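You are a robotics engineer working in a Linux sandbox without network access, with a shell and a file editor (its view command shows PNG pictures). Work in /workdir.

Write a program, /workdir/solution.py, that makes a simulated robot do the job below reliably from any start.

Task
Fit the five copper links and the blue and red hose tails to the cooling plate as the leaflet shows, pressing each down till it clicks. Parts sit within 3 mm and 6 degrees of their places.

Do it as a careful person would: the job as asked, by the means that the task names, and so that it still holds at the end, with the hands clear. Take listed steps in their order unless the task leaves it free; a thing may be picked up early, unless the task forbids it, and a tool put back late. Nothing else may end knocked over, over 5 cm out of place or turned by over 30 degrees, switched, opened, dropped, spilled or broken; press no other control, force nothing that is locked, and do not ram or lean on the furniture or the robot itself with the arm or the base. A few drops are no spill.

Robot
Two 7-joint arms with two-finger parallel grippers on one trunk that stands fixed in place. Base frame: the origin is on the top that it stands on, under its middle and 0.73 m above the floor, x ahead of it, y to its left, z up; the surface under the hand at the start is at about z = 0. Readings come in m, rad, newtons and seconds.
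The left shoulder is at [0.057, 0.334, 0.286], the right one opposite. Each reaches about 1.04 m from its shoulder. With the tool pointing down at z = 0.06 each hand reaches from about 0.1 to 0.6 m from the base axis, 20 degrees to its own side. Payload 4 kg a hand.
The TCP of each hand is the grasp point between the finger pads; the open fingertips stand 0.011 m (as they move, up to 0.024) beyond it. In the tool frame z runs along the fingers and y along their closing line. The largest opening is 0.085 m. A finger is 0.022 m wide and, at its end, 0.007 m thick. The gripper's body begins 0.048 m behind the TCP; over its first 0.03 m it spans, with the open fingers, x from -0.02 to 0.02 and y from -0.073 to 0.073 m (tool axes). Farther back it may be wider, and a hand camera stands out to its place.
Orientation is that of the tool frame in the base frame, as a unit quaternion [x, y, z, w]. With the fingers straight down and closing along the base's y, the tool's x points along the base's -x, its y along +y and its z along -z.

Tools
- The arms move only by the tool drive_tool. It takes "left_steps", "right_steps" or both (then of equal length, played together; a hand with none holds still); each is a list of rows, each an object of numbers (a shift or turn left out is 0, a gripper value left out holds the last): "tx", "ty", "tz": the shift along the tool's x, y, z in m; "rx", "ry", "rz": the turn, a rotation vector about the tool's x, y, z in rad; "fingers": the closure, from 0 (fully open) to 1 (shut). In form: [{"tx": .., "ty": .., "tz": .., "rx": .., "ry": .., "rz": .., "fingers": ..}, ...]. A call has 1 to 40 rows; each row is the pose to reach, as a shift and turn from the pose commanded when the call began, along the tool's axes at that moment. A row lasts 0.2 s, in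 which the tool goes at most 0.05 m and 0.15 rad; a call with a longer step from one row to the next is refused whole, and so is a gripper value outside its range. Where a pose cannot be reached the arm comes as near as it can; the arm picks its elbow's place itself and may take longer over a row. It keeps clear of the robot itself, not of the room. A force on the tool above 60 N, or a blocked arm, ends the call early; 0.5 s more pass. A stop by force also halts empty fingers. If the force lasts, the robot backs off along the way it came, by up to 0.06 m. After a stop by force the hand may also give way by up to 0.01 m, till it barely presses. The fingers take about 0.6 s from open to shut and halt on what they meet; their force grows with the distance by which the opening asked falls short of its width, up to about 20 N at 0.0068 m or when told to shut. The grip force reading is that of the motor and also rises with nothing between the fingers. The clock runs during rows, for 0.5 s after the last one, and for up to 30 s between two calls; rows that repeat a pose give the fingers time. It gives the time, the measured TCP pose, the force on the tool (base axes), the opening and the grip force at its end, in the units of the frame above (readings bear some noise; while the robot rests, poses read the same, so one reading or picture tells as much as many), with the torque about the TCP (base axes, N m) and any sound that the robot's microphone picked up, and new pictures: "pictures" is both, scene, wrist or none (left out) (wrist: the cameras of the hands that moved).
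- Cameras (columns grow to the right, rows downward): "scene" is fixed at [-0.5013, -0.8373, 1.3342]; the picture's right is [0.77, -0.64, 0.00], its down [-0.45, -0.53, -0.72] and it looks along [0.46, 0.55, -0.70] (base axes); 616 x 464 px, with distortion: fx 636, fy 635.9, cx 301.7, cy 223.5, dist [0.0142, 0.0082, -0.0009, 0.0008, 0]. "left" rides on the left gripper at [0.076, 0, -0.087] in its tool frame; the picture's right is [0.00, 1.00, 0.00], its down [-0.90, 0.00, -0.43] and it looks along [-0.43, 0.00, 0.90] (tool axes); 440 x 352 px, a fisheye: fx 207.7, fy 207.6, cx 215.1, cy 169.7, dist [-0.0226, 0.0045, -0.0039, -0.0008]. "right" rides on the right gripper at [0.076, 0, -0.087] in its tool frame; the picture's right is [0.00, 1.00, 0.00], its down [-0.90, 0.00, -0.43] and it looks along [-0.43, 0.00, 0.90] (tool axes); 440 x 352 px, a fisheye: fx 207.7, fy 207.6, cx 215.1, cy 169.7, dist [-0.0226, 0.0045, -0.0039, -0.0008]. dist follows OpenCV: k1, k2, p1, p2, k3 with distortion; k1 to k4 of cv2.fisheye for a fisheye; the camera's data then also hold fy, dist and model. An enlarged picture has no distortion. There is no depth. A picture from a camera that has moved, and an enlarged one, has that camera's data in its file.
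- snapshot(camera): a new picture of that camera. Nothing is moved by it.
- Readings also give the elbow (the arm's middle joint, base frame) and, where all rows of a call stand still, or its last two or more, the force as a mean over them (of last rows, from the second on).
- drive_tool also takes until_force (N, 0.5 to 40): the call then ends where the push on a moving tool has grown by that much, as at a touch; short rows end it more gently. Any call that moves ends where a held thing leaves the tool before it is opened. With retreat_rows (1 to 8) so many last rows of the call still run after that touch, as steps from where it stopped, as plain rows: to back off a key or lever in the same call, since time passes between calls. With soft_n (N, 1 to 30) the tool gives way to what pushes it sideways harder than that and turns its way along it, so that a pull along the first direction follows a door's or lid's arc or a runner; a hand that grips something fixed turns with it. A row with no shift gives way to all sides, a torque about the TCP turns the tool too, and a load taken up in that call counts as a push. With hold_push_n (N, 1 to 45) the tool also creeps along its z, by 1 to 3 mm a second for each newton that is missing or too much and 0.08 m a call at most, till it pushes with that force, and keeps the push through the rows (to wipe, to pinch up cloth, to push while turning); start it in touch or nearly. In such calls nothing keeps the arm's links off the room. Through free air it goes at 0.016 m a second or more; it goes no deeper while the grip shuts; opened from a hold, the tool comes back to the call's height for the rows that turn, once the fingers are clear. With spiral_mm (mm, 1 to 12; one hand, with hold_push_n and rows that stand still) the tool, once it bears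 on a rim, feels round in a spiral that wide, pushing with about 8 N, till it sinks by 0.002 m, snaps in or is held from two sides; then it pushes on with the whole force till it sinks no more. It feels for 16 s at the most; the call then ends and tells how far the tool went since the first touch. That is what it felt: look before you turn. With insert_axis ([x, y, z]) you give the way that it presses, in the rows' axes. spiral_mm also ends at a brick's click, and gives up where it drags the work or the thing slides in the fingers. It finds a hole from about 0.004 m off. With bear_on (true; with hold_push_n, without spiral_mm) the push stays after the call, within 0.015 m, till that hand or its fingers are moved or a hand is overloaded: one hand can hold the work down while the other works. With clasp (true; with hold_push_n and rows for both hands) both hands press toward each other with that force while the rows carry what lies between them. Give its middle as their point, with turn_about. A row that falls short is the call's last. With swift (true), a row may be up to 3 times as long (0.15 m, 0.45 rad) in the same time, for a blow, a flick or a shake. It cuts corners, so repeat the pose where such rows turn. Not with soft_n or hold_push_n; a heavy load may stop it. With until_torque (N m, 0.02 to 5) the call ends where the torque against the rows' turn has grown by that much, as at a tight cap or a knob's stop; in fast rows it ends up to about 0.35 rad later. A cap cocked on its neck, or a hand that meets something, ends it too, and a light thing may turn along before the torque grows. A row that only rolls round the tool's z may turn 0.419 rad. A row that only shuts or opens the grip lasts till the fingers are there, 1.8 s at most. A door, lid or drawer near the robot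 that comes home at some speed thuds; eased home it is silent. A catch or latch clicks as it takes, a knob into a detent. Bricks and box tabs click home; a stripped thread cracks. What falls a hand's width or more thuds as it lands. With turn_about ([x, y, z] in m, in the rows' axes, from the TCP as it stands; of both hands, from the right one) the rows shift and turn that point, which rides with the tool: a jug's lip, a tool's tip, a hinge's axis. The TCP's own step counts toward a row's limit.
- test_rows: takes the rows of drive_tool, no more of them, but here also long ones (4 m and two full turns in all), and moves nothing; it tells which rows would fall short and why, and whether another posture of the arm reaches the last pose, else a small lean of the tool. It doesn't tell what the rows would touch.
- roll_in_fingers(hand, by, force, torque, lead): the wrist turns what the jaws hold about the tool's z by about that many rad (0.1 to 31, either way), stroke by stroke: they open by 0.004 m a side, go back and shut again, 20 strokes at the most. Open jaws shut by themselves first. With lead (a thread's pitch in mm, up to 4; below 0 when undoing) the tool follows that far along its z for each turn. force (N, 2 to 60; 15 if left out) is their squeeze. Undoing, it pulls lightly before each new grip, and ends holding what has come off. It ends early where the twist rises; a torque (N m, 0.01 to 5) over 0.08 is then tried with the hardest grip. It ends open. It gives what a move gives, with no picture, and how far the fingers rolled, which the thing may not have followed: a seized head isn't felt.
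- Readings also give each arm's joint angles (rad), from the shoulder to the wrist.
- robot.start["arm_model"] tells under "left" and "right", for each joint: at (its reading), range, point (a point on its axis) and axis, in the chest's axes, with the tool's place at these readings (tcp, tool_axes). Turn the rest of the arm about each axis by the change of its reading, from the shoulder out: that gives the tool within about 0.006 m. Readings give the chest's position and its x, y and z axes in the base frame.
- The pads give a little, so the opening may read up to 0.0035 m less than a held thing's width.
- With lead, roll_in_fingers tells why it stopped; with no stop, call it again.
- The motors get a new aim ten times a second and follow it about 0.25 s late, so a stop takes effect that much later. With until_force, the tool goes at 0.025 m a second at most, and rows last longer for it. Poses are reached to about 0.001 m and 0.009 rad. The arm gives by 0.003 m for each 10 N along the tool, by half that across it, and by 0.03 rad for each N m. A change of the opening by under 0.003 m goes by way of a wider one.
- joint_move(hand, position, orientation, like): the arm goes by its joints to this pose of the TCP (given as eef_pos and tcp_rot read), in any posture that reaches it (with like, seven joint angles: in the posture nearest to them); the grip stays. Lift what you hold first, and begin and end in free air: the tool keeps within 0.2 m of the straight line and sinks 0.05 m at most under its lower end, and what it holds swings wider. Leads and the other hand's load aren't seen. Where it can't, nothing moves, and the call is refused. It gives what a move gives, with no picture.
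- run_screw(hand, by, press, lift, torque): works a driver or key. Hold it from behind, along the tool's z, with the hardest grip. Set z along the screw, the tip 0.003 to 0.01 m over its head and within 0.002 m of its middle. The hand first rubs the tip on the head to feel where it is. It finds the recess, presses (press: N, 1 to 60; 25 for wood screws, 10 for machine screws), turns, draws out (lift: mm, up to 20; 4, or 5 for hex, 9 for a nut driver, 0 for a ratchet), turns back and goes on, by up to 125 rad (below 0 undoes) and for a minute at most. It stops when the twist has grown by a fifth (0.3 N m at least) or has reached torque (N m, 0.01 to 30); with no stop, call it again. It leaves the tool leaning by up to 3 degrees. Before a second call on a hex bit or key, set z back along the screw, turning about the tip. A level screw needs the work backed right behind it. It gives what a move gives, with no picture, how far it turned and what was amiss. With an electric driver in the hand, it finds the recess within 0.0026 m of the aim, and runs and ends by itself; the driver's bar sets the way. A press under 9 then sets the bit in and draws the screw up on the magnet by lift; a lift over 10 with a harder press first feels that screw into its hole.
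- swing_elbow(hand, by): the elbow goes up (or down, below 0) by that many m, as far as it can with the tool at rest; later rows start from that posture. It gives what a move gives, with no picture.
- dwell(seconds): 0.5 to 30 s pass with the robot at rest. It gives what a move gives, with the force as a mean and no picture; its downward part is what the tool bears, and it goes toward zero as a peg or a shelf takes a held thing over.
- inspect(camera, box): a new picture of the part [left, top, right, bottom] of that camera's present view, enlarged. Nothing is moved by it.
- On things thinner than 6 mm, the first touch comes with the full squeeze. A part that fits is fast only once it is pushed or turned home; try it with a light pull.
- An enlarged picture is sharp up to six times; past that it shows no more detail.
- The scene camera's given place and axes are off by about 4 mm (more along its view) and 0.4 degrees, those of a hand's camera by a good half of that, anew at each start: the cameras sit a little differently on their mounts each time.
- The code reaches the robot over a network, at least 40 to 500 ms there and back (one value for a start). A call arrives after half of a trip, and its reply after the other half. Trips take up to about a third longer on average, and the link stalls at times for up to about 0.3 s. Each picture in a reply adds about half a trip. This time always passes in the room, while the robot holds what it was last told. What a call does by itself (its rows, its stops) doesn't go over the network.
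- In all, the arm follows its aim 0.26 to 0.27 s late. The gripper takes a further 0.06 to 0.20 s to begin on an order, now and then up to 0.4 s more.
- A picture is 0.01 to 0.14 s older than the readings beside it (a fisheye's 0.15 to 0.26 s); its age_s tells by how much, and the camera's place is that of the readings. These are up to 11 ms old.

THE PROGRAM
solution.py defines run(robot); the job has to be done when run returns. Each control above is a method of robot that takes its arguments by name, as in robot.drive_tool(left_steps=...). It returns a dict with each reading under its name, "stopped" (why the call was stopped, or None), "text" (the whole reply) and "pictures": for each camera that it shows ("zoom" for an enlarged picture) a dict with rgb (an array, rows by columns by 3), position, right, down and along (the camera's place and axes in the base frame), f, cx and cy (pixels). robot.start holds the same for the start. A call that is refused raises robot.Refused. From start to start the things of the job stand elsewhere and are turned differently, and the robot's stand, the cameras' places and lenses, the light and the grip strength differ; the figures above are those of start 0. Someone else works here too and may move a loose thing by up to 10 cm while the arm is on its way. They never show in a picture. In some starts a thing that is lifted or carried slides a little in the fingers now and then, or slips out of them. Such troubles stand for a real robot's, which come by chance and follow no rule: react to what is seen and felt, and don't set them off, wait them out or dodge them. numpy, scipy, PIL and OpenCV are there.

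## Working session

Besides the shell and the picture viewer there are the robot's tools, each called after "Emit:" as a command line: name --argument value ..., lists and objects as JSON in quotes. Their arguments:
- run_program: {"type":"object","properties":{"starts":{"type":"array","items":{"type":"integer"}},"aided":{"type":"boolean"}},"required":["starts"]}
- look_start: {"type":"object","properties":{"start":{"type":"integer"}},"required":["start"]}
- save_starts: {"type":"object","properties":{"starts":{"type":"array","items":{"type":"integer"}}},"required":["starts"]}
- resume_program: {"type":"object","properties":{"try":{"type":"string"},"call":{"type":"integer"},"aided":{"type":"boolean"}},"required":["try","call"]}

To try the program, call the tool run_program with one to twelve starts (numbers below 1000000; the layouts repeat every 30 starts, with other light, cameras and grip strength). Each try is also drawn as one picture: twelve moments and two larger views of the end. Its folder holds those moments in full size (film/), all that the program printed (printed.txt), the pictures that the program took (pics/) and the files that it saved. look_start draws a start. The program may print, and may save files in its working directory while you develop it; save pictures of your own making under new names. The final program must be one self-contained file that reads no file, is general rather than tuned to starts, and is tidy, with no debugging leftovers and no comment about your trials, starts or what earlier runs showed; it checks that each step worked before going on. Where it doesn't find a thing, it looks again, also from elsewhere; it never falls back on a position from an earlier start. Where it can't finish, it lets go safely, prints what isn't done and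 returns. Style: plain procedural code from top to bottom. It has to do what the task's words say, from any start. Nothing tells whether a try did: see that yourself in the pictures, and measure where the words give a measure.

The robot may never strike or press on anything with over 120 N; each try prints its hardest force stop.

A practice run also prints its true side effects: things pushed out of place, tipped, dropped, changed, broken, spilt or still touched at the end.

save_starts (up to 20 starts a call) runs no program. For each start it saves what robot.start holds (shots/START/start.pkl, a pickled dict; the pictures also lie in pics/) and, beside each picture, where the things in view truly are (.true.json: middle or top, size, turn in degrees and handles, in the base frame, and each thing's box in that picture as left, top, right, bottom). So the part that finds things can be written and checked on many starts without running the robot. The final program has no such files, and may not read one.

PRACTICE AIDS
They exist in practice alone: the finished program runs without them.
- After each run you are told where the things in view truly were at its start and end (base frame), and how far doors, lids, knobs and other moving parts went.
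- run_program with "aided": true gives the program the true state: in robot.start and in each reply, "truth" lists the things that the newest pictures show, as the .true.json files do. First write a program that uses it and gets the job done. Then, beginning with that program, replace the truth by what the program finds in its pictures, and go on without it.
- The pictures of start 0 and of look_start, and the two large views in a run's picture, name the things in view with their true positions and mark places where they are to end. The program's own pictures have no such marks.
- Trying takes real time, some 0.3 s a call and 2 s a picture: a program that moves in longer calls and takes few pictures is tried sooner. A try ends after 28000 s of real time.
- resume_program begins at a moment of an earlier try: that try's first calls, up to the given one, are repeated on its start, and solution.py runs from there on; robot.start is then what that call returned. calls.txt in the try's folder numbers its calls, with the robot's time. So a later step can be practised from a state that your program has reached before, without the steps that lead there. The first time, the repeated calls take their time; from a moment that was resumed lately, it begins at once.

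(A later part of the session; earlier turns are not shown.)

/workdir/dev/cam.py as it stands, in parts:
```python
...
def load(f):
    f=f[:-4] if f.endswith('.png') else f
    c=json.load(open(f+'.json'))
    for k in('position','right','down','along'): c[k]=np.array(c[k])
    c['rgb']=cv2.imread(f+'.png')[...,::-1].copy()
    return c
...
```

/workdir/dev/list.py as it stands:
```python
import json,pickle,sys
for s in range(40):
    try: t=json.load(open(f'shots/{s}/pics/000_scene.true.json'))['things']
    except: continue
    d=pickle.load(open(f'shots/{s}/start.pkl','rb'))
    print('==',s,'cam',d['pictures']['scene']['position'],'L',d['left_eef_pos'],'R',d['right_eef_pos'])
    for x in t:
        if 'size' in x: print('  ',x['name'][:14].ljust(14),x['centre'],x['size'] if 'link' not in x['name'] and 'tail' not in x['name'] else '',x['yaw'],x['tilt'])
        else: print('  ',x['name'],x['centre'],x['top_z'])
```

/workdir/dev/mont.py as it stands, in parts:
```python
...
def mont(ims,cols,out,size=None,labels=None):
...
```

```bash
cd /workdir && cat dev/lib.py dev/t1.py dev/motion0.py dev/gather.py dev/mont.py
```

```text
import glob,pickle,sys,time
for f in sorted(glob.glob('/workdir/src/*.py')): exec(compile(open(f).read(),f,'exec'))
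sys.path.insert(0,'/workdir/dev')
from mont import mont
np.set_printoptions(precision=4,suppress=True,linewidth=160)
def dataset(f,cal=True):
    D=pickle.load(open(f,'rb'))
    for d in D['data']: d['pic']['hand']=d['hand']
    job=SimpleNamespace(correction={h:np.eye(4) for h in HANDS})
    sv=[d['pic'] for d in D['data'] if d['tag']=='survey']
    job.gain={h:white_balance([v for v in sv if v['hand']==h]) for h in HANDS}
    for v in sv: prepare_wide(job,v)
    job.plate=find_plate(job,sv); job.rough=job.plate
    job.ok=calibrate(job,[d['pic'] for d in D['data'] if d['tag']=='plate'])
    return D,job,sv
exec(open('dev/lib.py').read())
for f in sorted(glob.glob('runs/01[01]*/data.pkl')):
    t=time.time(); D,job,sv=dataset(f)
    pl=np.array([t for t in D['truth'] if t['name']=='cooling plate'][0]['centre']); pl[2]=0
    print(f[5:17],job.gain['left'].round(2),job.gain['right'].round(2),'rough',((job.rough[:3,3]-pl)*1000).round(1),job.ok,np.round(job.calibration,2),'fine',((job.plate[:3,3]-pl)*1000).round(2),np.degrees(rotvec(job.plate)[2]).round(2),round(time.time()-t,1))
    print('     ',[((job.correction[h][:3,3]*1000).round(1),np.degrees(rotvec(job.correction[h])).round(2)) for h in HANDS])
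from types import SimpleNamespace
import json, time
import cv2
import numpy as np
from scipy.spatial.transform import Rotation
inv=np.linalg.inv
HANDS=("left","right")
SIDE={"left":1,"right":-1}
def frame(at=(0,0,0),turn=(0,0,0)):
    f=np.eye(4); f[:3,:3]=Rotation.from_rotvec(turn).as_matrix(); f[:3,3]=at; return f
def apply(f,p): return np.asarray(p)@f[:3,:3].T+f[:3,3]
def rotvec(f): return Rotation.from_matrix(f[:3,:3]).as_rotvec()
FLIP=np.diag([-1.,1,-1,1])
def downward(at,yaw,lean=(0,0,0)):
    return frame(at,lean)@frame(turn=(0,0,yaw))@FLIP
def tool_pose(job,hand):
    return frame(job.state[hand+"_eef_pos"],Rotation.from_quat(job.state[hand+"_tcp_rot"]).as_rotvec())
def lean_and_yaw(job,hand,pose):
    axis=np.cross([0,0,-1],pose[:3,2]); lean=axis/max(np.linalg.norm(axis),1e-9)*np.arccos(np.clip(-pose[2,2],-1,1))
    flat=frame(turn=-lean)@pose
    yaw=np.arctan2(-flat[1,0],-flat[0,0])
    out=apply(pose,(0,0,-0.31))-job.shoulder[hand]
    az=np.arctan2(out[1],out[0])
    twist=(yaw-az)%(2*np.pi)-np.pi
    return lean,az+twist+np.pi,twist
def route(job,hand,start,goal,actual=False):
    l0,y0,t0=lean_and_yaw(job,hand,start); l1,y1,_=lean_and_yaw(job,hand,goal)
    j7=-SIDE[hand]*job.state[hand+"_joint angles"][6]
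    if actual: y0+=2*np.pi*round((j7-t0)/(2*np.pi))
    n=int(max(np.linalg.norm(goal[:3,3]-start[:3,3])/0.04,(abs(y1-y0)+np.linalg.norm(l1-l0))/0.135))+1
    return [downward(start[:3,3]+s*(goal[:3,3]-start[:3,3]),y0+s*(y1-y0),l0+s*(l1-l0)) for s in np.arange(1,n+1)/n]
def rows_for(start,poses):
    return [dict(zip(("tx","ty","tz","rx","ry","rz"),map(float,np.r_[s[:3,3],rotvec(s)]))) for s in (inv(start)@p for p in poses)]
def drive(job,hand,poses,**kw):
    while poses:
        rows=rows_for(tool_pose(job,hand),poses[:20]); poses=poses[20:]
        job.state=job.robot.drive_tool(**{hand+"_steps":rows},**kw)
        if job.state["stopped"]: print('STOP',job.state['stopped']); return False
    return True
def move(job,hand,goal):
    drive(job,hand,route(job,hand,tool_pose(job,hand),goal,True))
    e=[]
    for i in range(job.nd):
        e.append(np.round((tool_pose(job,hand)-goal)[:3,3]*1000,1).tolist())
        job.state=job.robot.dwell(seconds=0.5)
    e.append(np.round((tool_pose(job,hand)-goal)[:3,3]*1000,1).tolist())
    print(hand,goal[:3,3].round(3),'tw %.2f'%lean_and_yaw(job,hand,goal)[2],e,job.state[hand+'_joint angles'],job.state[hand+'_elbow'])
def cam_pose(c):
    f=np.eye(4); f[:3]=np.c_[c['right'],c['down'],c['along'],c['position']]; return f
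def project(c,pose,P):
    Q=apply(inv(pose),P)
    r=np.hypot(Q[...,0],Q[...,1])+1e-12; t=np.arctan2(r,Q[...,2]); k=c['dist']
    s=t*(1+k[0]*t**2+k[1]*t**4+k[2]*t**6+k[3]*t**8)/r
    return np.stack([c['f']*Q[...,0]*s+c['cx'],c['fy']*Q[...,1]*s+c['cy']],-1)
def zoom(job,h,P,rad):
    c=job.robot.start['pictures'][h]; pose=tool_pose(job,h)@job.mount[h]
    u=project(c,pose,P); s=max(37,rad/np.linalg.norm(np.array(P)-pose[:3,3])*c['f'])
    box=[int(max(0,u[0]-s)),int(max(0,u[1]-s)),int(min(440,u[0]+s)),int(min(352,u[1]+s))]
    return job.robot.inspect(camera=h,box=box)
def reach(job,h,pose):
    return np.linalg.norm(apply(pose,(0,0,-0.31))-job.shoulder[h])
from types import SimpleNamespace
import json, time
import cv2
import numpy as np
from scipy.spatial.transform import Rotation
inv=np.linalg.inv
HANDS=("left","right")
SIDE={"left":1,"right":-1}
def frame(at=(0,0,0),turn=(0,0,0)):
    f=np.eye(4); f[:3,:3]=Rotation.from_rotvec(turn).as_matrix(); f[:3,3]=at; return f
def apply(f,p): return np.asarray(p)@f[:3,:3].T+f[:3,3]
def rotvec(f): return Rotation.from_matrix(f[:3,:3]).as_rotvec()
FLIP=np.diag([-1.,1,-1,1])
def downward(at,yaw,lean=(0,0,0)):
    return frame(at,lean)@frame(turn=(0,0,yaw))@FLIP
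def tool_pose(job,hand):
    return frame(job.state[hand+"_eef_pos"],Rotation.from_quat(job.state[hand+"_tcp_rot"]).as_rotvec())
def lean_and_yaw(job,hand,pose):
    axis=np.cross([0,0,-1],pose[:3,2]); lean=axis/max(np.linalg.norm(axis),1e-9)*np.arccos(np.clip(-pose[2,2],-1,1))
    flat=frame(turn=-lean)@pose
    yaw=np.arctan2(-flat[1,0],-flat[0,0])
    out=apply(pose,(0,0,-0.31))-job.shoulder[hand]
    az=np.arctan2(out[1],out[0])
    twist=(yaw-az)%(2*np.pi)-np.pi
    return lean,az+twist+np.pi,twist
def route(job,hand,start,goal,actual=False):
    l0,y0,t0=lean_and_yaw(job,hand,start); l1,y1,_=lean_and_yaw(job,hand,goal)
    j7=-SIDE[hand]*job.state[hand+"_joint angles"][6]
    if actual: y0+=2*np.pi*round((j7-t0)/(2*np.pi))
    n=int(max(np.linalg.norm(goal[:3,3]-start[:3,3])/0.04,(abs(y1-y0)+np.linalg.norm(l1-l0))/0.135))+1
    return [downward(start[:3,3]+s*(goal[:3,3]-start[:3,3]),y0+s*(y1-y0),l0+s*(l1-l0)) for s in np.arange(1,n+1)/n]
def rows_for(start,poses):
    return [dict(zip(("tx","ty","tz","rx","ry","rz"),map(float,np.r_[s[:3,3],rotvec(s)]))) for s in (inv(start)@p for p in poses)]
def drive(job,hand,poses,**kw):
    while poses:
        rows=rows_for(tool_pose(job,hand),poses[:20]); poses=poses[20:]
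        job.state=job.robot.drive_tool(**{hand+"_steps":rows},**kw)
        if job.state["stopped"]: print('STOP',job.state['stopped']); return False
    return True
def move(job,hand,goal):
    drive(job,hand,route(job,hand,tool_pose(job,hand),goal,True)+[goal]*2)
    e=[]
    for i in range(job.nd):
        e.append(np.round((tool_pose(job,hand)-goal)[:3,3]*1000,1).tolist())
        job.state=job.robot.dwell(seconds=0.5)
    e.append(np.round((tool_pose(job,hand)-goal)[:3,3]*1000,1).tolist())
    print(hand,goal[:3,3].round(3),'tw %.2f'%lean_and_yaw(job,hand,goal)[2],e,job.state[hand+'_joint angles'],job.state[hand+'_elbow'])
def cam_pose(c):
    f=np.eye(4); f[:3]=np.c_[c['right'],c['down'],c['along'],c['position']]; return f
def project(c,pose,P):
    Q=apply(inv(pose),P)
    r=np.hypot(Q[...,0],Q[...,1])+1e-12; t=np.arctan2(r,Q[...,2]); k=c['dist']
    s=t*(1+k[0]*t**2+k[1]*t**4+k[2]*t**6+k[3]*t**8)/r
    return np.stack([c['f']*Q[...,0]*s+c['cx'],c['fy']*Q[...,1]*s+c['cy']],-1)
def zoom(job,h,P,rad):
    c=job.robot.start['pictures'][h]; pose=tool_pose(job,h)@job.mount[h]
    u=project(c,pose,P); s=max(37,rad/np.linalg.norm(np.array(P)-pose[:3,3])*c['f'])
    box=[int(max(0,u[0]-s)),int(max(0,u[1]-s)),int(min(440,u[0]+s)),int(min(352,u[1]+s))]
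    return job.robot.inspect(camera=h,box=box)
def reach(job,h,pose):
    return np.linalg.norm(apply(pose,(0,0,-0.31))-job.shoulder[h])
import pickle
def run(robot):
    job=SimpleNamespace(robot=robot,state=robot.start,nd=0)
    job.shoulder={h:np.array([0.06,0.33*SIDE[h],0.286]) for h in HANDS}
    job.mount={h:inv(tool_pose(job,h))@cam_pose(robot.start['pictures'][h]) for h in HANDS}
    park={h:downward((0.25,0.5*SIDE[h],0.26),np.pi) for h in HANDS}
    data=[]; truth={}
    def keep(tag,h,r,**kw):
        c=list(r['pictures'].values())[0]
        data.append(dict(tag=tag,hand=h,pic=c,tool=tool_pose(job,h),truth=r.get('truth'),**kw))
    for h in HANDS:
        move(job,h,park[h])
    job.nd=0
    T=robot.start['truth']
    print(T)
    plate=np.array([t for t in T if t['name']=='cooling plate'][0]['centre']); plate[2]=0.072
    parts=[t for t in T if 'link' in t['name'] or 'tail' in t['name']]
    rng=np.random.default_rng(0)
    for h in HANDS:
        for x,y in((0.22,0.33),(0.38,0.33),(0.38,0.1),(0.22,0.1)):
            move(job,h,downward((x,y*SIDE[h],0.23),np.pi)); keep('survey',h,robot.snapshot(camera=h))
        s=SIDE[h]
        for d,yaw,lean in(((-0.02,0,0.13),np.pi,(0,0,0)),((0.0,0.0,0.18),s*np.pi/2,(0,0,0)),((0,0.07*s,0.15),np.pi,(-0.45*s,0,0)),((0.0,0.0,0.13),-s*np.pi/2,(0,0,0))):
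            move(job,h,downward(plate+d,yaw,lean)); keep('plate',h,zoom(job,h,plate,0.125))
        for t in parts:
            P=np.array(t['centre'])
            near=np.linalg.norm(P[:2]-job.shoulder['left'][:2])<np.linalg.norm(P[:2]-job.shoulder['right'][:2])
            if near!=(h=='left'): continue
            out=P-job.shoulder[h]; az=np.arctan2(out[1],out[0])
            for dy in(-0.9,0.9):
                g=downward((P[0],P[1],0.18),az+np.pi+dy); g[:3,3]+=g[:3,0]*(0.06 if dy<0 else 0.02)
                move(job,h,g); keep('close',h,zoom(job,h,P,0.06),part=t)
        move(job,h,park[h])
    pickle.dump(dict(data=data,truth=T,start={h:{k:v for k,v in robot.start['pictures'][h].items()} for h in HANDS},mount=job.mount),open('data.pkl','wb'))
import cv2,sys,numpy as np
def mont(ims,cols,out,size=None,labels=None):
    ims=[cv2.imread(i) if isinstance(i,str) else i for i in ims]
    if size: ims=[cv2.resize(i,None,fx=size/i.shape[1],fy=size/i.shape[1],interpolation=cv2.INTER_CUBIC) for i in ims]
    H=max(i.shape[0] for i in ims);W=max(i.shape[1] for i in ims)
    rows=(len(ims)+cols-1)//cols
    o=np.zeros((H*rows,W*cols,3),np.uint8)
    for k,i in enumerate(ims):
        i=i.copy()
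        if labels: cv2.putText(i,str(labels[k]),(3,14),0,0.5,(0,255,255),1)
        o[k//cols*H:k//cols*H+i.shape[0],k%cols*W:k%cols*W+i.shape[1]]=i
    cv2.imwrite(out,o)
if __name__=='__main__':
    import os
    fs=sys.argv[4:]
    mont(fs,int(sys.argv[2]),sys.argv[1],int(sys.argv[3]) or None,[os.path.basename(f)[:-4] for f in fs])
```

```bash
cd /workdir && cat > dev/show1.py <<'E'
exec(open('dev/lib.py').read())
f=sys.argv[1]
D=pickle.load(open(f,'rb'))
ims=[d['pic']['rgb'][...,::-1] for d in D['data'] if d['tag']=='survey']
mont(ims,4,'pics/m1.png')
ims=[d['pic']['rgb'][...,::-1] for d in D['data'] if d['tag']=='close']
mont(ims,5,'pics/m2.png',size=350)
for t in D['truth']: print({k:v for k,v in t.items() if k!='box'})
E
python3 dev/show1.py runs/011_start9/data.pkl; python3 dev/list.py | head -50
```

```text
{'name': 'copper link', 'centre': [0.185, -0.016, 0.03], 'size': [0.065, 0.019, 0.059], 'yaw': 78.0, 'tilt': 0, 'foot_top_z': [0.0, 0.059]}
{'name': 'copper link', 'centre': [0.427, 0.119, 0.042], 'size': [0.065, 0.019, 0.059], 'yaw': -132.0, 'tilt': 0, 'foot_top_z': [0.012, 0.071]}
{'name': 'copper link', 'centre': [0.423, 0.212, 0.042], 'size': [0.065, 0.019, 0.059], 'yaw': -50.0, 'tilt': 0, 'foot_top_z': [0.012, 0.071]}
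{'name': 'copper link', 'centre': [0.163, -0.244, 0.009], 'size': [0.065, 0.019, 0.059], 'yaw': -58.0, 'tilt': 98, 'foot_top_z': [-0.004, 0.022]}
{'name': 'copper link', 'centre': [0.19, -0.332, 0.036], 'size': [0.065, 0.019, 0.059], 'yaw': 39.0, 'tilt': 20, 'foot_top_z': [-0.001, 0.074]}
{'name': 'blue hose tail', 'centre': [0.453, -0.258, 0.038], 'size': [0.019, 0.019, 0.053], 'yaw': 33.0, 'tilt': 0, 'foot_top_z': [0.012, 0.065]}
{'name': 'red hose tail', 'centre': [0.377, -0.488, 0.009], 'size': [0.019, 0.019, 0.053], 'yaw': 19.0, 'tilt': 92, 'foot_top_z': [-0.003, 0.021]}
{'name': 'blue t-shirt', 'centre': [0.605, -0.492, 0.044], 'corners': [[0.515, -0.421, 0.003], [0.54, -0.64, 0.007], [0.69, -0.593, 0.002], [0.668, -0.417, 0.061]], 'top_z': 0.144}
{'name': 'leaflet', 'centre': [0.616, -0.044, 0.133], 'size': [0.42, 0.193, 0.265], 'yaw': -89.0, 'tilt': 0, 'foot_top_z': [0.0, 0.265]}
{'name': 'cooling plate', 'centre': [0.313, -0.095, 0.042], 'size': [0.29, 0.12, 0.06], 'yaw': -90.0, 'tilt': 0, 'foot_top_z': [0.012, 0.072]}
{'name': 'cooling kit board', 'centre': [0.343, -0.095, 0.018], 'size': [0.72, 0.26, 0.036], 'yaw': -90.0, 'tilt': 0, 'foot_top_z': [0.0, 0.036]}
{'name': 'display lip', 'centre': [0.418, 0.045, 0.781], 'size': [0.131, 0.003, 0.038], 'yaw': -90.0, 'tilt': 0, 'foot_top_z': [0.762, 0.8]}
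{'name': 'display kit board', 'centre': [0.543, -0.23, 0.768], 'size': [0.88, 0.34, 0.036], 'yaw': -90.0, 'tilt': 0, 'foot_top_z': [0.75, 0.786]}
== 0 cam [-0.5013 -0.8373  1.3342] L [0.5321, 0.3377, 0.2761] R [0.4488, -0.0993, 0.3047]
   copper link    [0.437, 0.36, 0.042]  -131.0 0
   copper link    [0.18, 0.03, 0.03]  -49.0 0
   copper link    [0.238, 0.372, 0.042]  -124.0 0
   copper link    [0.469, -0.183, 0.037]  1.0 15
   copper link    [0.16, -0.137, 0.009]  101.0 98
   blue hose tail [0.441, -0.086, 0.038]  -20.0 0
   red hose tail  [0.421, -0.291, 0.038]  38.0 0
   leaflet        [0.597, 0.131, 0.133] [0.42, 0.193, 0.265] -91.0 0
   orange polishing cloth [0.566, 0.501, 0.021] 0.06
   cooling plate  [0.313, 0.055, 0.042] [0.29, 0.12, 0.06] -90.0 0
   cooling kit bo [0.343, 0.055, 0.018] [0.72, 0.26, 0.036] -90.0 0
   blue t-shirt [0.605, -0.342, 0.044] 0.144
== 1 cam [-0.6811  0.8168  1.1839] L [0.4837, 0.3263, 0.2715] R [0.4427, -0.1241, 0.2992]
   copper link    [0.329, 0.316, 0.042]  -92.0 0
   copper link    [0.173, 0.304, 0.009]  -168.0 98
   copper link    [0.425, 0.312, 0.042]  -97.0 0
   copper link    [0.204, 0.064, 0.037]  117.0 16
   copper link    [0.425, -0.319, 0.042]  158.0 0
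   blue hose tail [0.194, -0.207, 0.026]  50.0 0
   red hose tail  [0.425, -0.007, 0.038]  20.0 0
   leaflet        [0.611, -0.048, 0.133] [0.42, 0.193, 0.265] -85.0 0
   orange polishing cloth [0.566, 0.451, 0.021] 0.06
   cooling plate  [0.313, 0.005, 0.042] [0.29, 0.12, 0.06] -90.0 0
   cooling kit bo [0.343, 0.005, 0.018] [0.72, 0.26, 0.036] -90.0 0
   blue t-shirt [0.605, -0.392, 0.044] 0.144
== 2 cam [-0.2736 -0.4499  0.6578] L [0.4105, 0.2074, 0.3072] R [0.4366, -0.1437, 0.2771]
   copper link    [0.197, 0.184, 0.037]  175.0 15
   copper link    [0.246, 0.289, 0.042]  180.0 0
   copper link    [0.386, 0.187, 0.042]  152.0 0
   copper link    [0.453, -0.198, 0.042]  91.0 0
   copper link    [0.186, -0.127, 0.03]  48.0 0
   blue hose tail [0.407, -0.003, 0.038]  2.0 0
   red hose tail  [0.423, -0.139, 0.038]  -86.0 0
   cooling plate  [0.313, 0.005, 0.042] [0.29, 0.12, 0.06] -90.0 0
   cooling kit bo [0.343, 0.005, 0.018] [0.72, 0.26, 0.036] -90.0 0
   leaflet        [0.608, 0.064, 0.133] [0.42, 0.193, 0.265] -94.0 0
   blue t-shirt [0.605, -0.392, 0.044] 0.144
   orange polishing cloth [0.566, 0.451, 0.021] 0.06
== 3 cam [ 0.0617 -0.0763  1.0655] L [0.3633, 0.0975, 0.3413] R [0.4009, -0.2252, 0.3636]
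   copper link    [0.435, 0.095, 0.042]  150.0 0
   copper link    [0.477, 0.24, 0.037]  -10.0 15
   copper link    [0.183, 0.218, 0.03]  57.0 0
   copper link    [0.205, -0.345, 0.037]  148.0 15
   copper link    [0.421, -0.354, 0.042]  -164.0 0
   blue hose tail [0.444, -0.237, 0.038]  -172.0 0
   red hose tail  [0.182, -0.221, 0.026]  24.0 0
   cooling plate  [0.313, -0.045, 0.042] [0.29, 0.12, 0.06] -90.0 0
   cooling kit bo [0.343, -0.045, 0.018] [0.72, 0.26, 0.036] -90.0 0
   leaflet        [0.606, -0.077, 0.133] [0.42, 0.193, 0.265] -89.0 0Traceback (most recent call last):
  File "/workdir/dev/list.py", line 8, in <module>
    if 'size' in x: print('  ',x['name'][:14].ljust(14),x['centre'],x['size'] if 'link' not in x['name'] and 'tail' not in x['name'] else '',x['yaw'],x['tilt'])
                    ~~~~~^^^^^^^^^^^^^^^^^^^^^^^^^^^^^^^^^^^^^^^^^^^^^^^^^^^^^^^^^^^^^^^^^^^^^^^^^^^^^^^^^^^^^^^^^^^^^^^^^^^^^^^^^^^^^^^^^^^^^^^^^^^^^^^^^^^^^^^
BrokenPipeError: [Errno 32] Broken pipe
```

View /workdir/pics/m1.png

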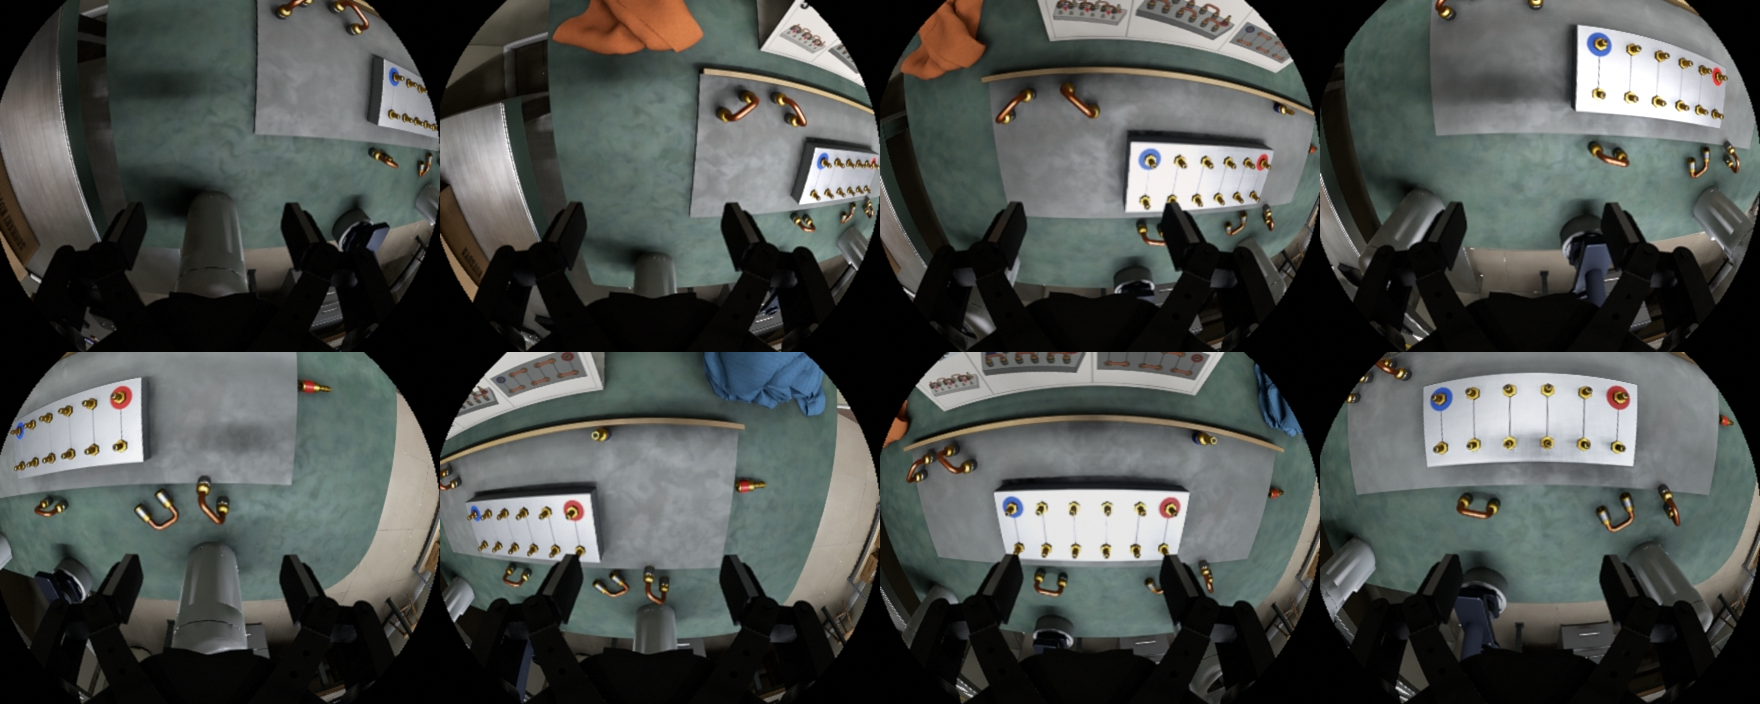

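View /workdir/pics/m2.png

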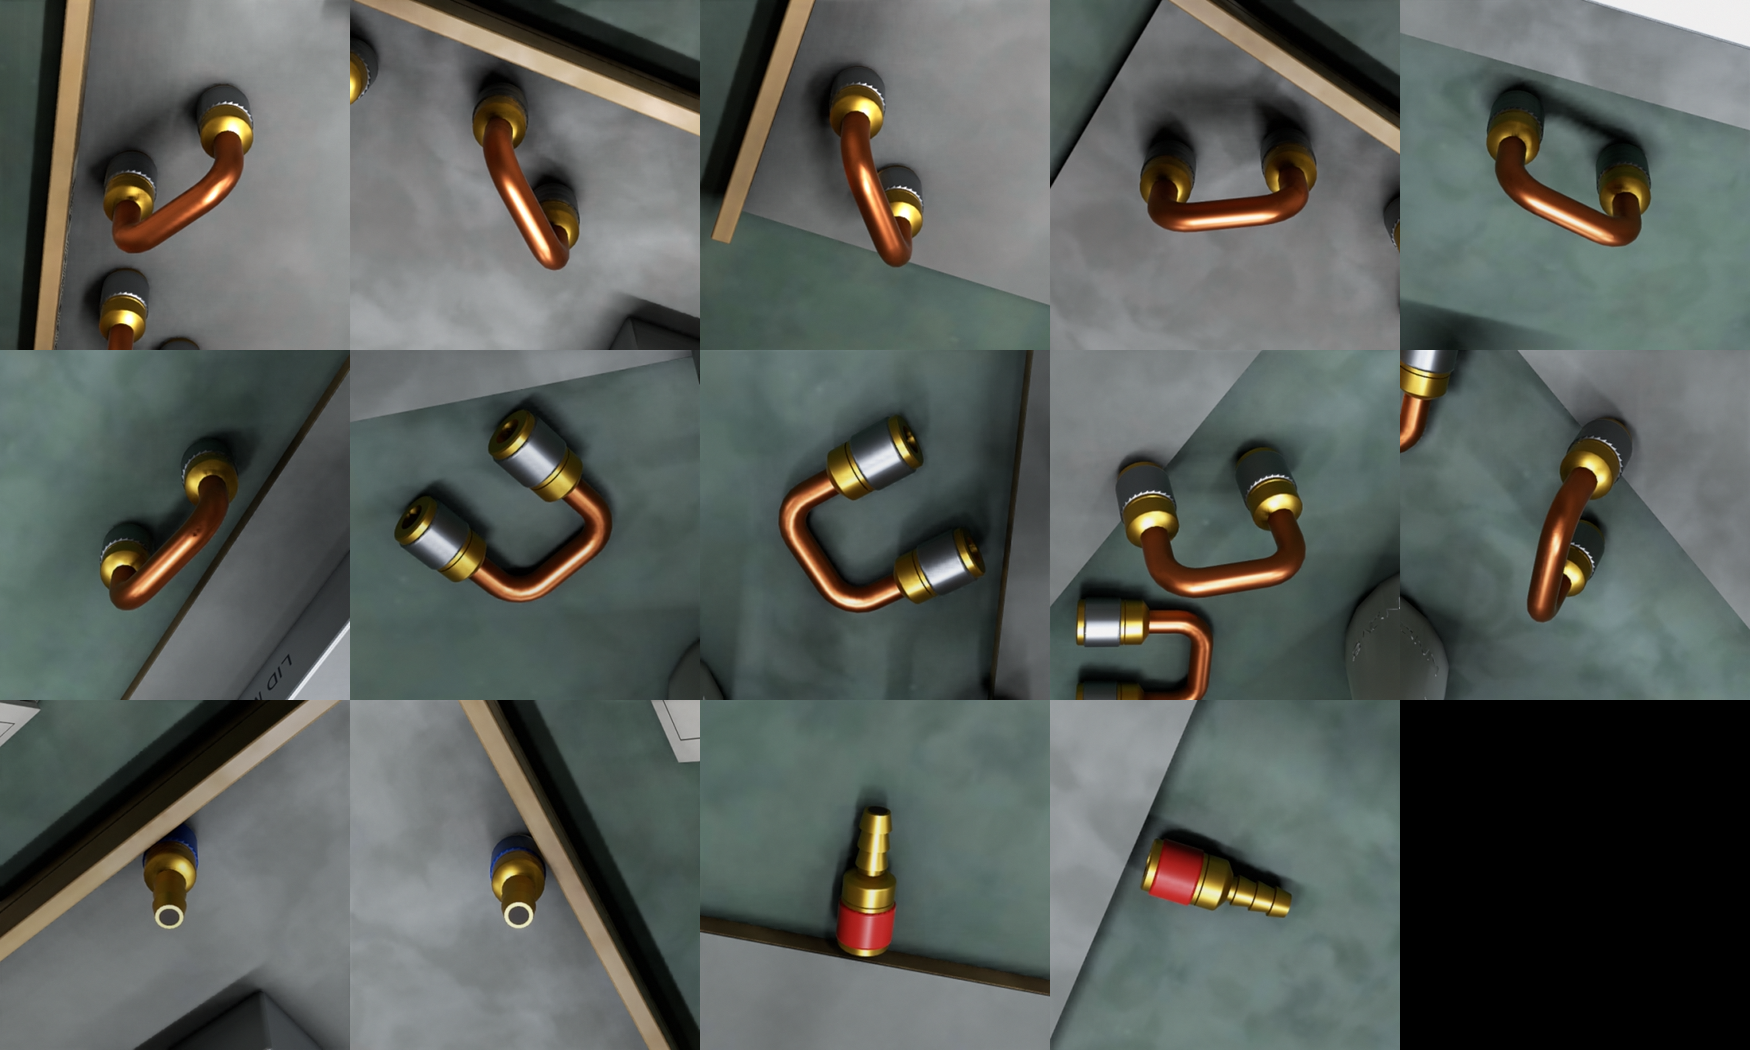

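```bash
cd /workdir && cat dev/list.py; cat > dev/list2.py <<'E'
import json,glob,pickle
import numpy as np
for s in range(40):
    T={}
    for f in glob.glob(f'shots/{s}/pics/*.true.json'):
        j=json.load(open(f))
        j=j if isinstance(j,list) else j.get('things',j)
        for x in j: T[(x['name'],tuple(x['centre']))]=x
    pl=[x for x in T.values() if x['name']=='cooling plate']
    o=f"{s:2d} P{pl[0]['centre'][:2] if pl else None} "
    for x in sorted(T.values(),key=lambda x:x['name']):
        n=x['name']
        if 'link' in n or 'tail' in n:
            c=x['centre']
            if c[2]>0.3: continue
            o+=f"{'L' if 'link' in n else n[0].upper()}({c[0]*1000:.0f},{c[1]*1000:.0f},{c[2]*1000:.0f}|{x['yaw']:.0f}{'|T%d'%x['tilt'] if x['tilt'] else ''}) "
    print(o)
E
python3 dev/list2.py
```

```text
import json,pickle,sys
for s in range(40):
    try: t=json.load(open(f'shots/{s}/pics/000_scene.true.json'))['things']
    except: continue
    d=pickle.load(open(f'shots/{s}/start.pkl','rb'))
    print('==',s,'cam',d['pictures']['scene']['position'],'L',d['left_eef_pos'],'R',d['right_eef_pos'])
    for x in t:
        if 'size' in x: print('  ',x['name'][:14].ljust(14),x['centre'],x['size'] if 'link' not in x['name'] and 'tail' not in x['name'] else '',x['yaw'],x['tilt'])
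        else: print('  ',x['name'],x['centre'],x['top_z'])
 0 P[0.313, 0.055] B(441,-86,38|-20) L(437,360,42|-131) L(180,30,30|-49) L(238,372,42|-124) L(469,-183,37|1|T15) L(160,-137,9|101|T98) R(421,-291,38|38) 
 1 P[0.313, 0.005] B(194,-207,26|50) L(329,316,42|-92) L(173,304,9|-168|T98) L(425,312,42|-97) L(204,64,37|117|T16) L(425,-319,42|158) R(425,-7,38|20) 
 2 P[0.313, 0.005] B(407,-3,38|2) L(197,184,37|175|T15) L(246,289,42|180) L(386,187,42|152) L(453,-198,42|91) L(186,-127,30|48) R(423,-139,38|-86) 
 3 P[0.313, -0.045] B(444,-237,38|-172) L(435,95,42|150) L(477,240,37|-10|T15) L(183,218,30|57) L(205,-345,37|148|T15) L(421,-354,42|-164) R(182,-221,26|24) 
 4 P[0.313, 0.005] B(217,-194,38|-158) L(401,256,42|-146) L(420,56,42|111) L(261,315,42|169) L(272,-280,42|30) L(201,-53,37|42|T15) R(443,-266,38|168) 
 5 P[0.263, -0.095] B(258,-394,38|-20) L(343,146,42|125) L(116,18,30|-178) L(195,215,42|-2) L(187,-368,42|11) L(140,-252,30|-80) R(276,-283,38|153) 
 6 P[0.313, -0.045] B(192,-28,26|-74) L(405,277,42|-31) L(405,-97,42|-83) L(184,133,36|-19|T13) L(388,-418,37|-77|T15) L(274,-357,42|-139) R(177,-140,9|-88|T92) 
 7 P[0.313, 0.055] B(438,-179,38|178) L(193,185,37|-174|T15) L(185,106,30|-44) L(234,358,42|32) L(414,-273,42|-3) L(309,-236,42|99) R(454,-84,38|-71) 
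 8 P[0.313, 0.005] B(288,-279,38|-54) L(356,268,42|149) L(430,-21,42|-50) L(452,291,42|98) L(151,-239,9|-129|T98) L(400,-221,42|98) R(394,-327,38|70) 
 9 P[0.313, -0.095] B(453,-258,38|33) L(185,-16,30|78) L(427,119,42|-132) L(423,212,42|-50) L(163,-244,9|-58|T98) L(190,-332,36|39|T20) R(377,-488,9|19|T92) 
10 P[0.313, 0.005] B(176,-2,26|79) L(182,294,35|-159|T12) L(407,32,42|67) L(366,295,42|-8) L(364,-326,42|-25) L(239,-249,42|-27) R(404,-228,38|69) 
11 P[0.313, 0.005] B(396,-353,38|147) L(236,303,42|-122) L(193,192,30|-79) L(197,27,37|-34|T15) L(368,-182,42|-175) L(410,96,42|83) R(486,-249,26|2) 
12 P[0.263, 0.005] B(404,-219,38|-30) L(142,224,30|-67) L(114,21,30|-113) L(393,228,42|101) L(177,-227,42|139) L(302,-349,42|-5) R(167,-52,38|-30) 
13 P[0.313, 0.005] B(353,-189,38|-34) L(182,245,30|121) L(182,61,30|-81) L(282,240,42|-50) L(191,-74,30|106) L(452,-338,42|104) R(313,-295,38|91) 
14 P[0.313, 0.055] B(268,-166,38|-71) L(475,330,37|37|T23) L(190,241,30|-124) L(450,-31,42|-89) L(164,-61,9|114|T98) L(178,-216,30|119) R(314,-203,38|160) 
15 P[0.313, 0.005] B(410,66,38|93) L(170,35,30|-41) L(435,222,42|119) L(227,313,42|-103) L(215,-202,37|-32|T15) L(159,-159,9|125|T98) R(283,-332,38|125) 
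16 P[0.263, 0.055] B(118,31,9|101|T92) L(177,309,42|54) L(282,332,42|61) L(116,230,30|112) L(379,-115,42|-112) L(118,-106,30|-1) R(333,-284,38|40) 
17 P[0.263, -0.045] B(135,-177,26|-9) L(108,183,9|118|T98) L(139,-91,30|-59) L(133,38,30|133) L(238,-325,42|-171) L(264,-254,42|53) R(376,-261,38|-147) 
18 P[0.263, 0.005] B(394,-185,38|-77) L(146,68,30|-86) L(378,68,42|-158) L(113,175,9|74|T98) L(383,-320,42|28) L(160,-72,37|-112|T15) R(357,0,38|179) 
19 P[0.313, 0.055] B(198,106,26|143) L(206,245,37|124|T15) L(191,333,37|21|T16) L(374,294,42|105) L(239,-235,42|-43) L(300,-145,42|77) R(375,-295,38|93) 
20 P[0.313, 0.005] B(503,-235,26|-106) L(439,114,42|128) L(188,299,30|-78) L(288,312,42|-3) L(423,-331,42|120) L(255,-292,42|18) R(165,-209,26|-121) 
21 P[0.313, -0.095] B(448,-415,38|-23) L(209,-7,37|115|T16) L(302,172,42|-77) L(435,190,42|38) L(232,-368,42|-11) L(417,-134,42|142) R(434,-250,38|-139) 
22 P[0.313, 0.005] B(340,-180,38|60) L(438,148,42|138) L(443,238,42|105) L(255,293,42|10) L(168,92,30|-50) L(318,-278,42|61) R(448,-167,38|-179) 
23 P[0.313, 0.005] B(228,-60,38|89) L(209,111,37|-114|T15) L(438,148,42|111) L(292,252,42|-18) L(171,-170,30|-6) L(184,-216,36|9|T12) R(453,38,38|-41) 
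24 P[0.313, 0.005] B(426,27,38|-105) L(215,276,42|92) L(375,299,42|0) L(432,130,42|127) L(178,-270,30|-48) L(421,-293,42|-64) R(214,-75,38|-85) 
25 P[0.263, -0.045] B(130,-237,26|0) L(138,132,30|87) L(301,182,42|-110) L(395,212,42|67) L(387,-228,42|114) L(171,-154,42|71) R(378,-134,38|59) 
26 P[0.313, 0.005] B(286,-290,38|-127) L(191,220,37|-170|T15) L(386,331,42|7) L(474,250,37|151|T16) L(223,-18,42|-84) L(403,62,42|87) R(174,-222,9|94|T92) 
27 P[0.313, 0.005] B(351,-297,38|36) L(170,190,30|-171) L(169,296,9|-103|T98) L(430,228,42|48) L(179,24,35|9|T11) L(442,-40,42|-87) R(300,-295,38|13) 
28 P[0.313, -0.095] B(173,-307,9|-108|T92) L(239,209,42|131) L(227,-168,42|-84) L(167,90,9|-31|T98) L(218,-348,37|18|T15) L(439,-228,42|-134) R(163,-272,26|75) 
29 P[0.313, 0.005] B(216,-153,38|-142) L(158,51,9|-117|T98) L(414,-10,42|68) L(223,277,42|-49) L(163,-96,30|-12) L(418,-311,42|119) R(303,-314,38|-88) 
30 P[0.313, 0.055] B(441,-86,38|-20) L(437,360,42|-131) L(180,30,30|-49) L(238,372,42|-124) L(469,-183,37|1|T15) L(160,-137,9|101|T98) R(421,-291,38|38) 
31 P[0.313, 0.005] B(194,-207,26|50) L(329,316,42|-92) L(173,304,9|-168|T98) L(425,312,42|-97) L(204,64,37|117|T16) L(425,-319,42|158) R(425,-7,38|20) 
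32 P[0.313, 0.005] B(407,-3,38|2) L(197,184,37|175|T15) L(246,289,42|180) L(386,187,42|152) L(453,-198,42|91) L(186,-127,30|48) R(423,-139,38|-86) 
33 P[0.313, -0.045] B(444,-237,38|-172) L(435,95,42|150) L(477,240,37|-10|T15) L(183,218,30|57) L(205,-345,37|148|T15) L(421,-354,42|-164) R(182,-221,26|24) 
34 P[0.313, 0.005] B(217,-194,38|-158) L(401,256,42|-146) L(420,56,42|111) L(261,315,42|169) L(272,-280,42|31) L(201,-53,37|42|T15) R(443,-266,38|168) 
35 P[0.263, -0.095] B(258,-394,38|-20) L(343,146,42|125) L(116,18,30|-178) L(195,215,42|-2) L(187,-368,42|11) L(140,-252,30|-80) R(276,-283,38|153) 
36 P[0.313, -0.045] B(192,-28,26|-74) L(405,277,42|-31) L(405,-97,42|-83) L(184,133,36|-19|T13) L(388,-418,37|-77|T15) L(274,-357,42|-139) R(177,-140,9|-88|T92) 
37 P[0.313, 0.055] B(438,-179,38|178) L(193,185,37|-174|T15) L(185,106,30|-44) L(234,358,42|32) L(414,-273,42|-3) L(309,-236,42|99) R(454,-84,38|-71) 
38 P[0.313, 0.005] B(288,-279,38|-54) L(356,268,42|149) L(430,-21,42|-50) L(452,291,42|98) L(151,-239,9|-129|T98) L(400,-221,42|98) R(394,-327,38|70) 
39 P[0.313, -0.095] B(453,-258,38|33) L(185,-16,30|78) L(427,119,42|-132) L(423,212,42|-50) L(163,-244,9|-58|T98) L(190,-332,36|39|T20) R(377,-488,9|19|T92) 
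```

```bash
cd /workdir
python3 - <<'E'
import pickle,numpy as np
for s in (0,5,17):
    d=pickle.load(open(f'shots/{s}/start.pkl','rb'))
    m=d['arm_model']
    if s==0:
        print(d.keys())
        for h in m: print(h,m[h])
    print(d['chest position'],m['left']['joints'][1] if 'joints' in m['left'] else '')
E
ls runs/00[5-9]*/pics | head -70
python3 - <<'E'
import pickle,glob,numpy as np
for f in sorted(glob.glob('/workdir/runs/01[01]*/data.pkl')):
    D=pickle.load(open(f,'rb'))
    P=[t for t in D['truth']]
    for i,d in enumerate(D['data']):
        for t in d['truth'] or []:
            c=[np.linalg.norm(np.array(t['centre'])-p['centre']) for p in P if p['name']==t['name']]
            if c and min(c)>0.006: print(f[14:25],i,d['tag'],t['name'],t['centre'],round(min(c),3)); P.append(t)
E
```

```text
dict_keys(['stopped', 'text', 'time_s', 'left_eef_pos', 'left_tcp_rot', 'left_wrist_force', 'left_moment', 'left_grip_width', 'left_grip_force', 'left_joint angles', 'left_elbow', 'right_eef_pos', 'right_tcp_rot', 'right_wrist_force', 'right_moment', 'right_grip_width', 'right_grip_force', 'right_joint angles', 'right_elbow', 'chest position', 'chest axes', 'pictures', 'arm_model'])
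left {'at': [-0.64891, 0.67823, -1.17251, 1.40569, 0.62134, 1.4584, 2.6351], 'range': [[-3.05433, 3.05433], [-2.19911, 2.19911], [-3.05433, 3.05433], [0.03491, 2.53073], [-3.05433, 3.05433], [-2.04204, 2.04204], [-3.05433, 3.05433]], 'point': [[0.06, 0.33, -0.1283], [0.0568, 0.3343, 0.0], [0.1581, 0.4191, 0.1639], [0.2611, 0.4942, 0.3314], [0.44, 0.389, 0.3117], [0.532, 0.3378, 0.2998], [0.5319, 0.3376, 0.1323]], 'axis': [[0.0, 0.0, -1.0], [-0.6043, 0.7967, 0.0], [0.4999, 0.3792, 0.7787], [0.3374, 0.7428, -0.5783], [0.869, -0.482, -0.1121], [0.4851, 0.8745, 0.0002], [0.0001, 0.0002, -1.0]], 'slides': [False, False, False, False, False, False, False], 'tcp': [0.532, 0.3377, -0.0097], 'tool_axes': [[-1.0, -0.0001, -0.0001], [-0.0001, 1.0, 0.0002], [0.0001, 0.0002, -1.0]]}
right {'at': [0.15603, 0.4105, -0.57177, 1.41791, 0.22183, 1.37741, 2.40908], 'range': [[-3.05433, 3.05433], [-2.19911, 2.19911], [-3.05433, 3.05433], [0.03491, 2.53073], [-3.05433, 3.05433], [-2.04204, 2.04204], [-3.05433, 3.05433]], 'point': [[0.06, -0.33, -0.1283], [0.0608, -0.3353, 0.0], [0.1448, -0.3286, 0.1929], [0.2237, -0.3107, 0.3872], [0.3719, -0.1691, 0.3486], [0.4491, -0.0995, 0.3282], [0.4489, -0.0993, 0.1607]], 'axis': [[0.0, 0.0, 1.0], [-0.1554, 0.9879, 0.0], [-0.3942, -0.062, -0.9169], [-0.6209, 0.7536, 0.216], [-0.7297, -0.6562, 0.1921], [-0.6687, 0.7436, 0.0], [0.0, -0.0001, 1.0]], 'slides': [False, False, False, False, False, False, False], 'tcp': [0.4489, -0.0993, 0.0187], 'tool_axes': [[-1.0, 0.0001, 0.0], [0.0001, 1.0, 0.0001], [0.0, 0.0001, -1.0]]}
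[0.0, 0.0001, 0.2857] 
[0.0, -0.0001, 0.2858] 
[-0.0001, -0.0, 0.286] 
runs/005_start0/pics:
000_left.json
000_left.png
000_right.json
000_right.png
000_scene.json
000_scene.png
005_zoom.json
005_zoom.png
007_zoom.json
007_zoom.png
009_left.json
009_left.png
009_scene.json
009_scene.png
010_zoom.json
010_zoom.png
014_left.json
014_left.png
014_scene.json
014_scene.png
015_zoom.json
015_zoom.png
016_zoom.json
016_zoom.png
037_left.json
037_left.png
038_zoom.json
038_zoom.png
039_zoom.json
039_zoom.png
041_left.json
041_left.png
041_scene.json
041_scene.png
042_zoom.json
042_zoom.png

runs/006_start0/pics:
000_left.json
000_left.png
000_right.json
000_right.png
000_scene.json
000_scene.png
006_zoom.json
006_zoom.png
009_zoom.json
009_zoom.png
013_left.json
013_left.png
014_zoom.json
014_zoom.png
015_zoom.json
015_zoom.png
042_zoom.json
042_zoom.png
043_zoom.json
043_zoom.png
045_left.json
045_left.png
046_zoom.json
046_zoom.png

runs/007_start0/pics:
046_left.json
046_left.png
063_left.json
063_left.png
```

```bash
cd /workdir && python3 dev/mont.py pics/m1.png 4 420 runs/005_start0/pics/{009_left,010_zoom,014_left,015_zoom,037_left,038_zoom,041_left,042_zoom}.png runs/006_start0/pics/{013_left,014_zoom,042_zoom,046_zoom}.png
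```

```text
(no output)
```

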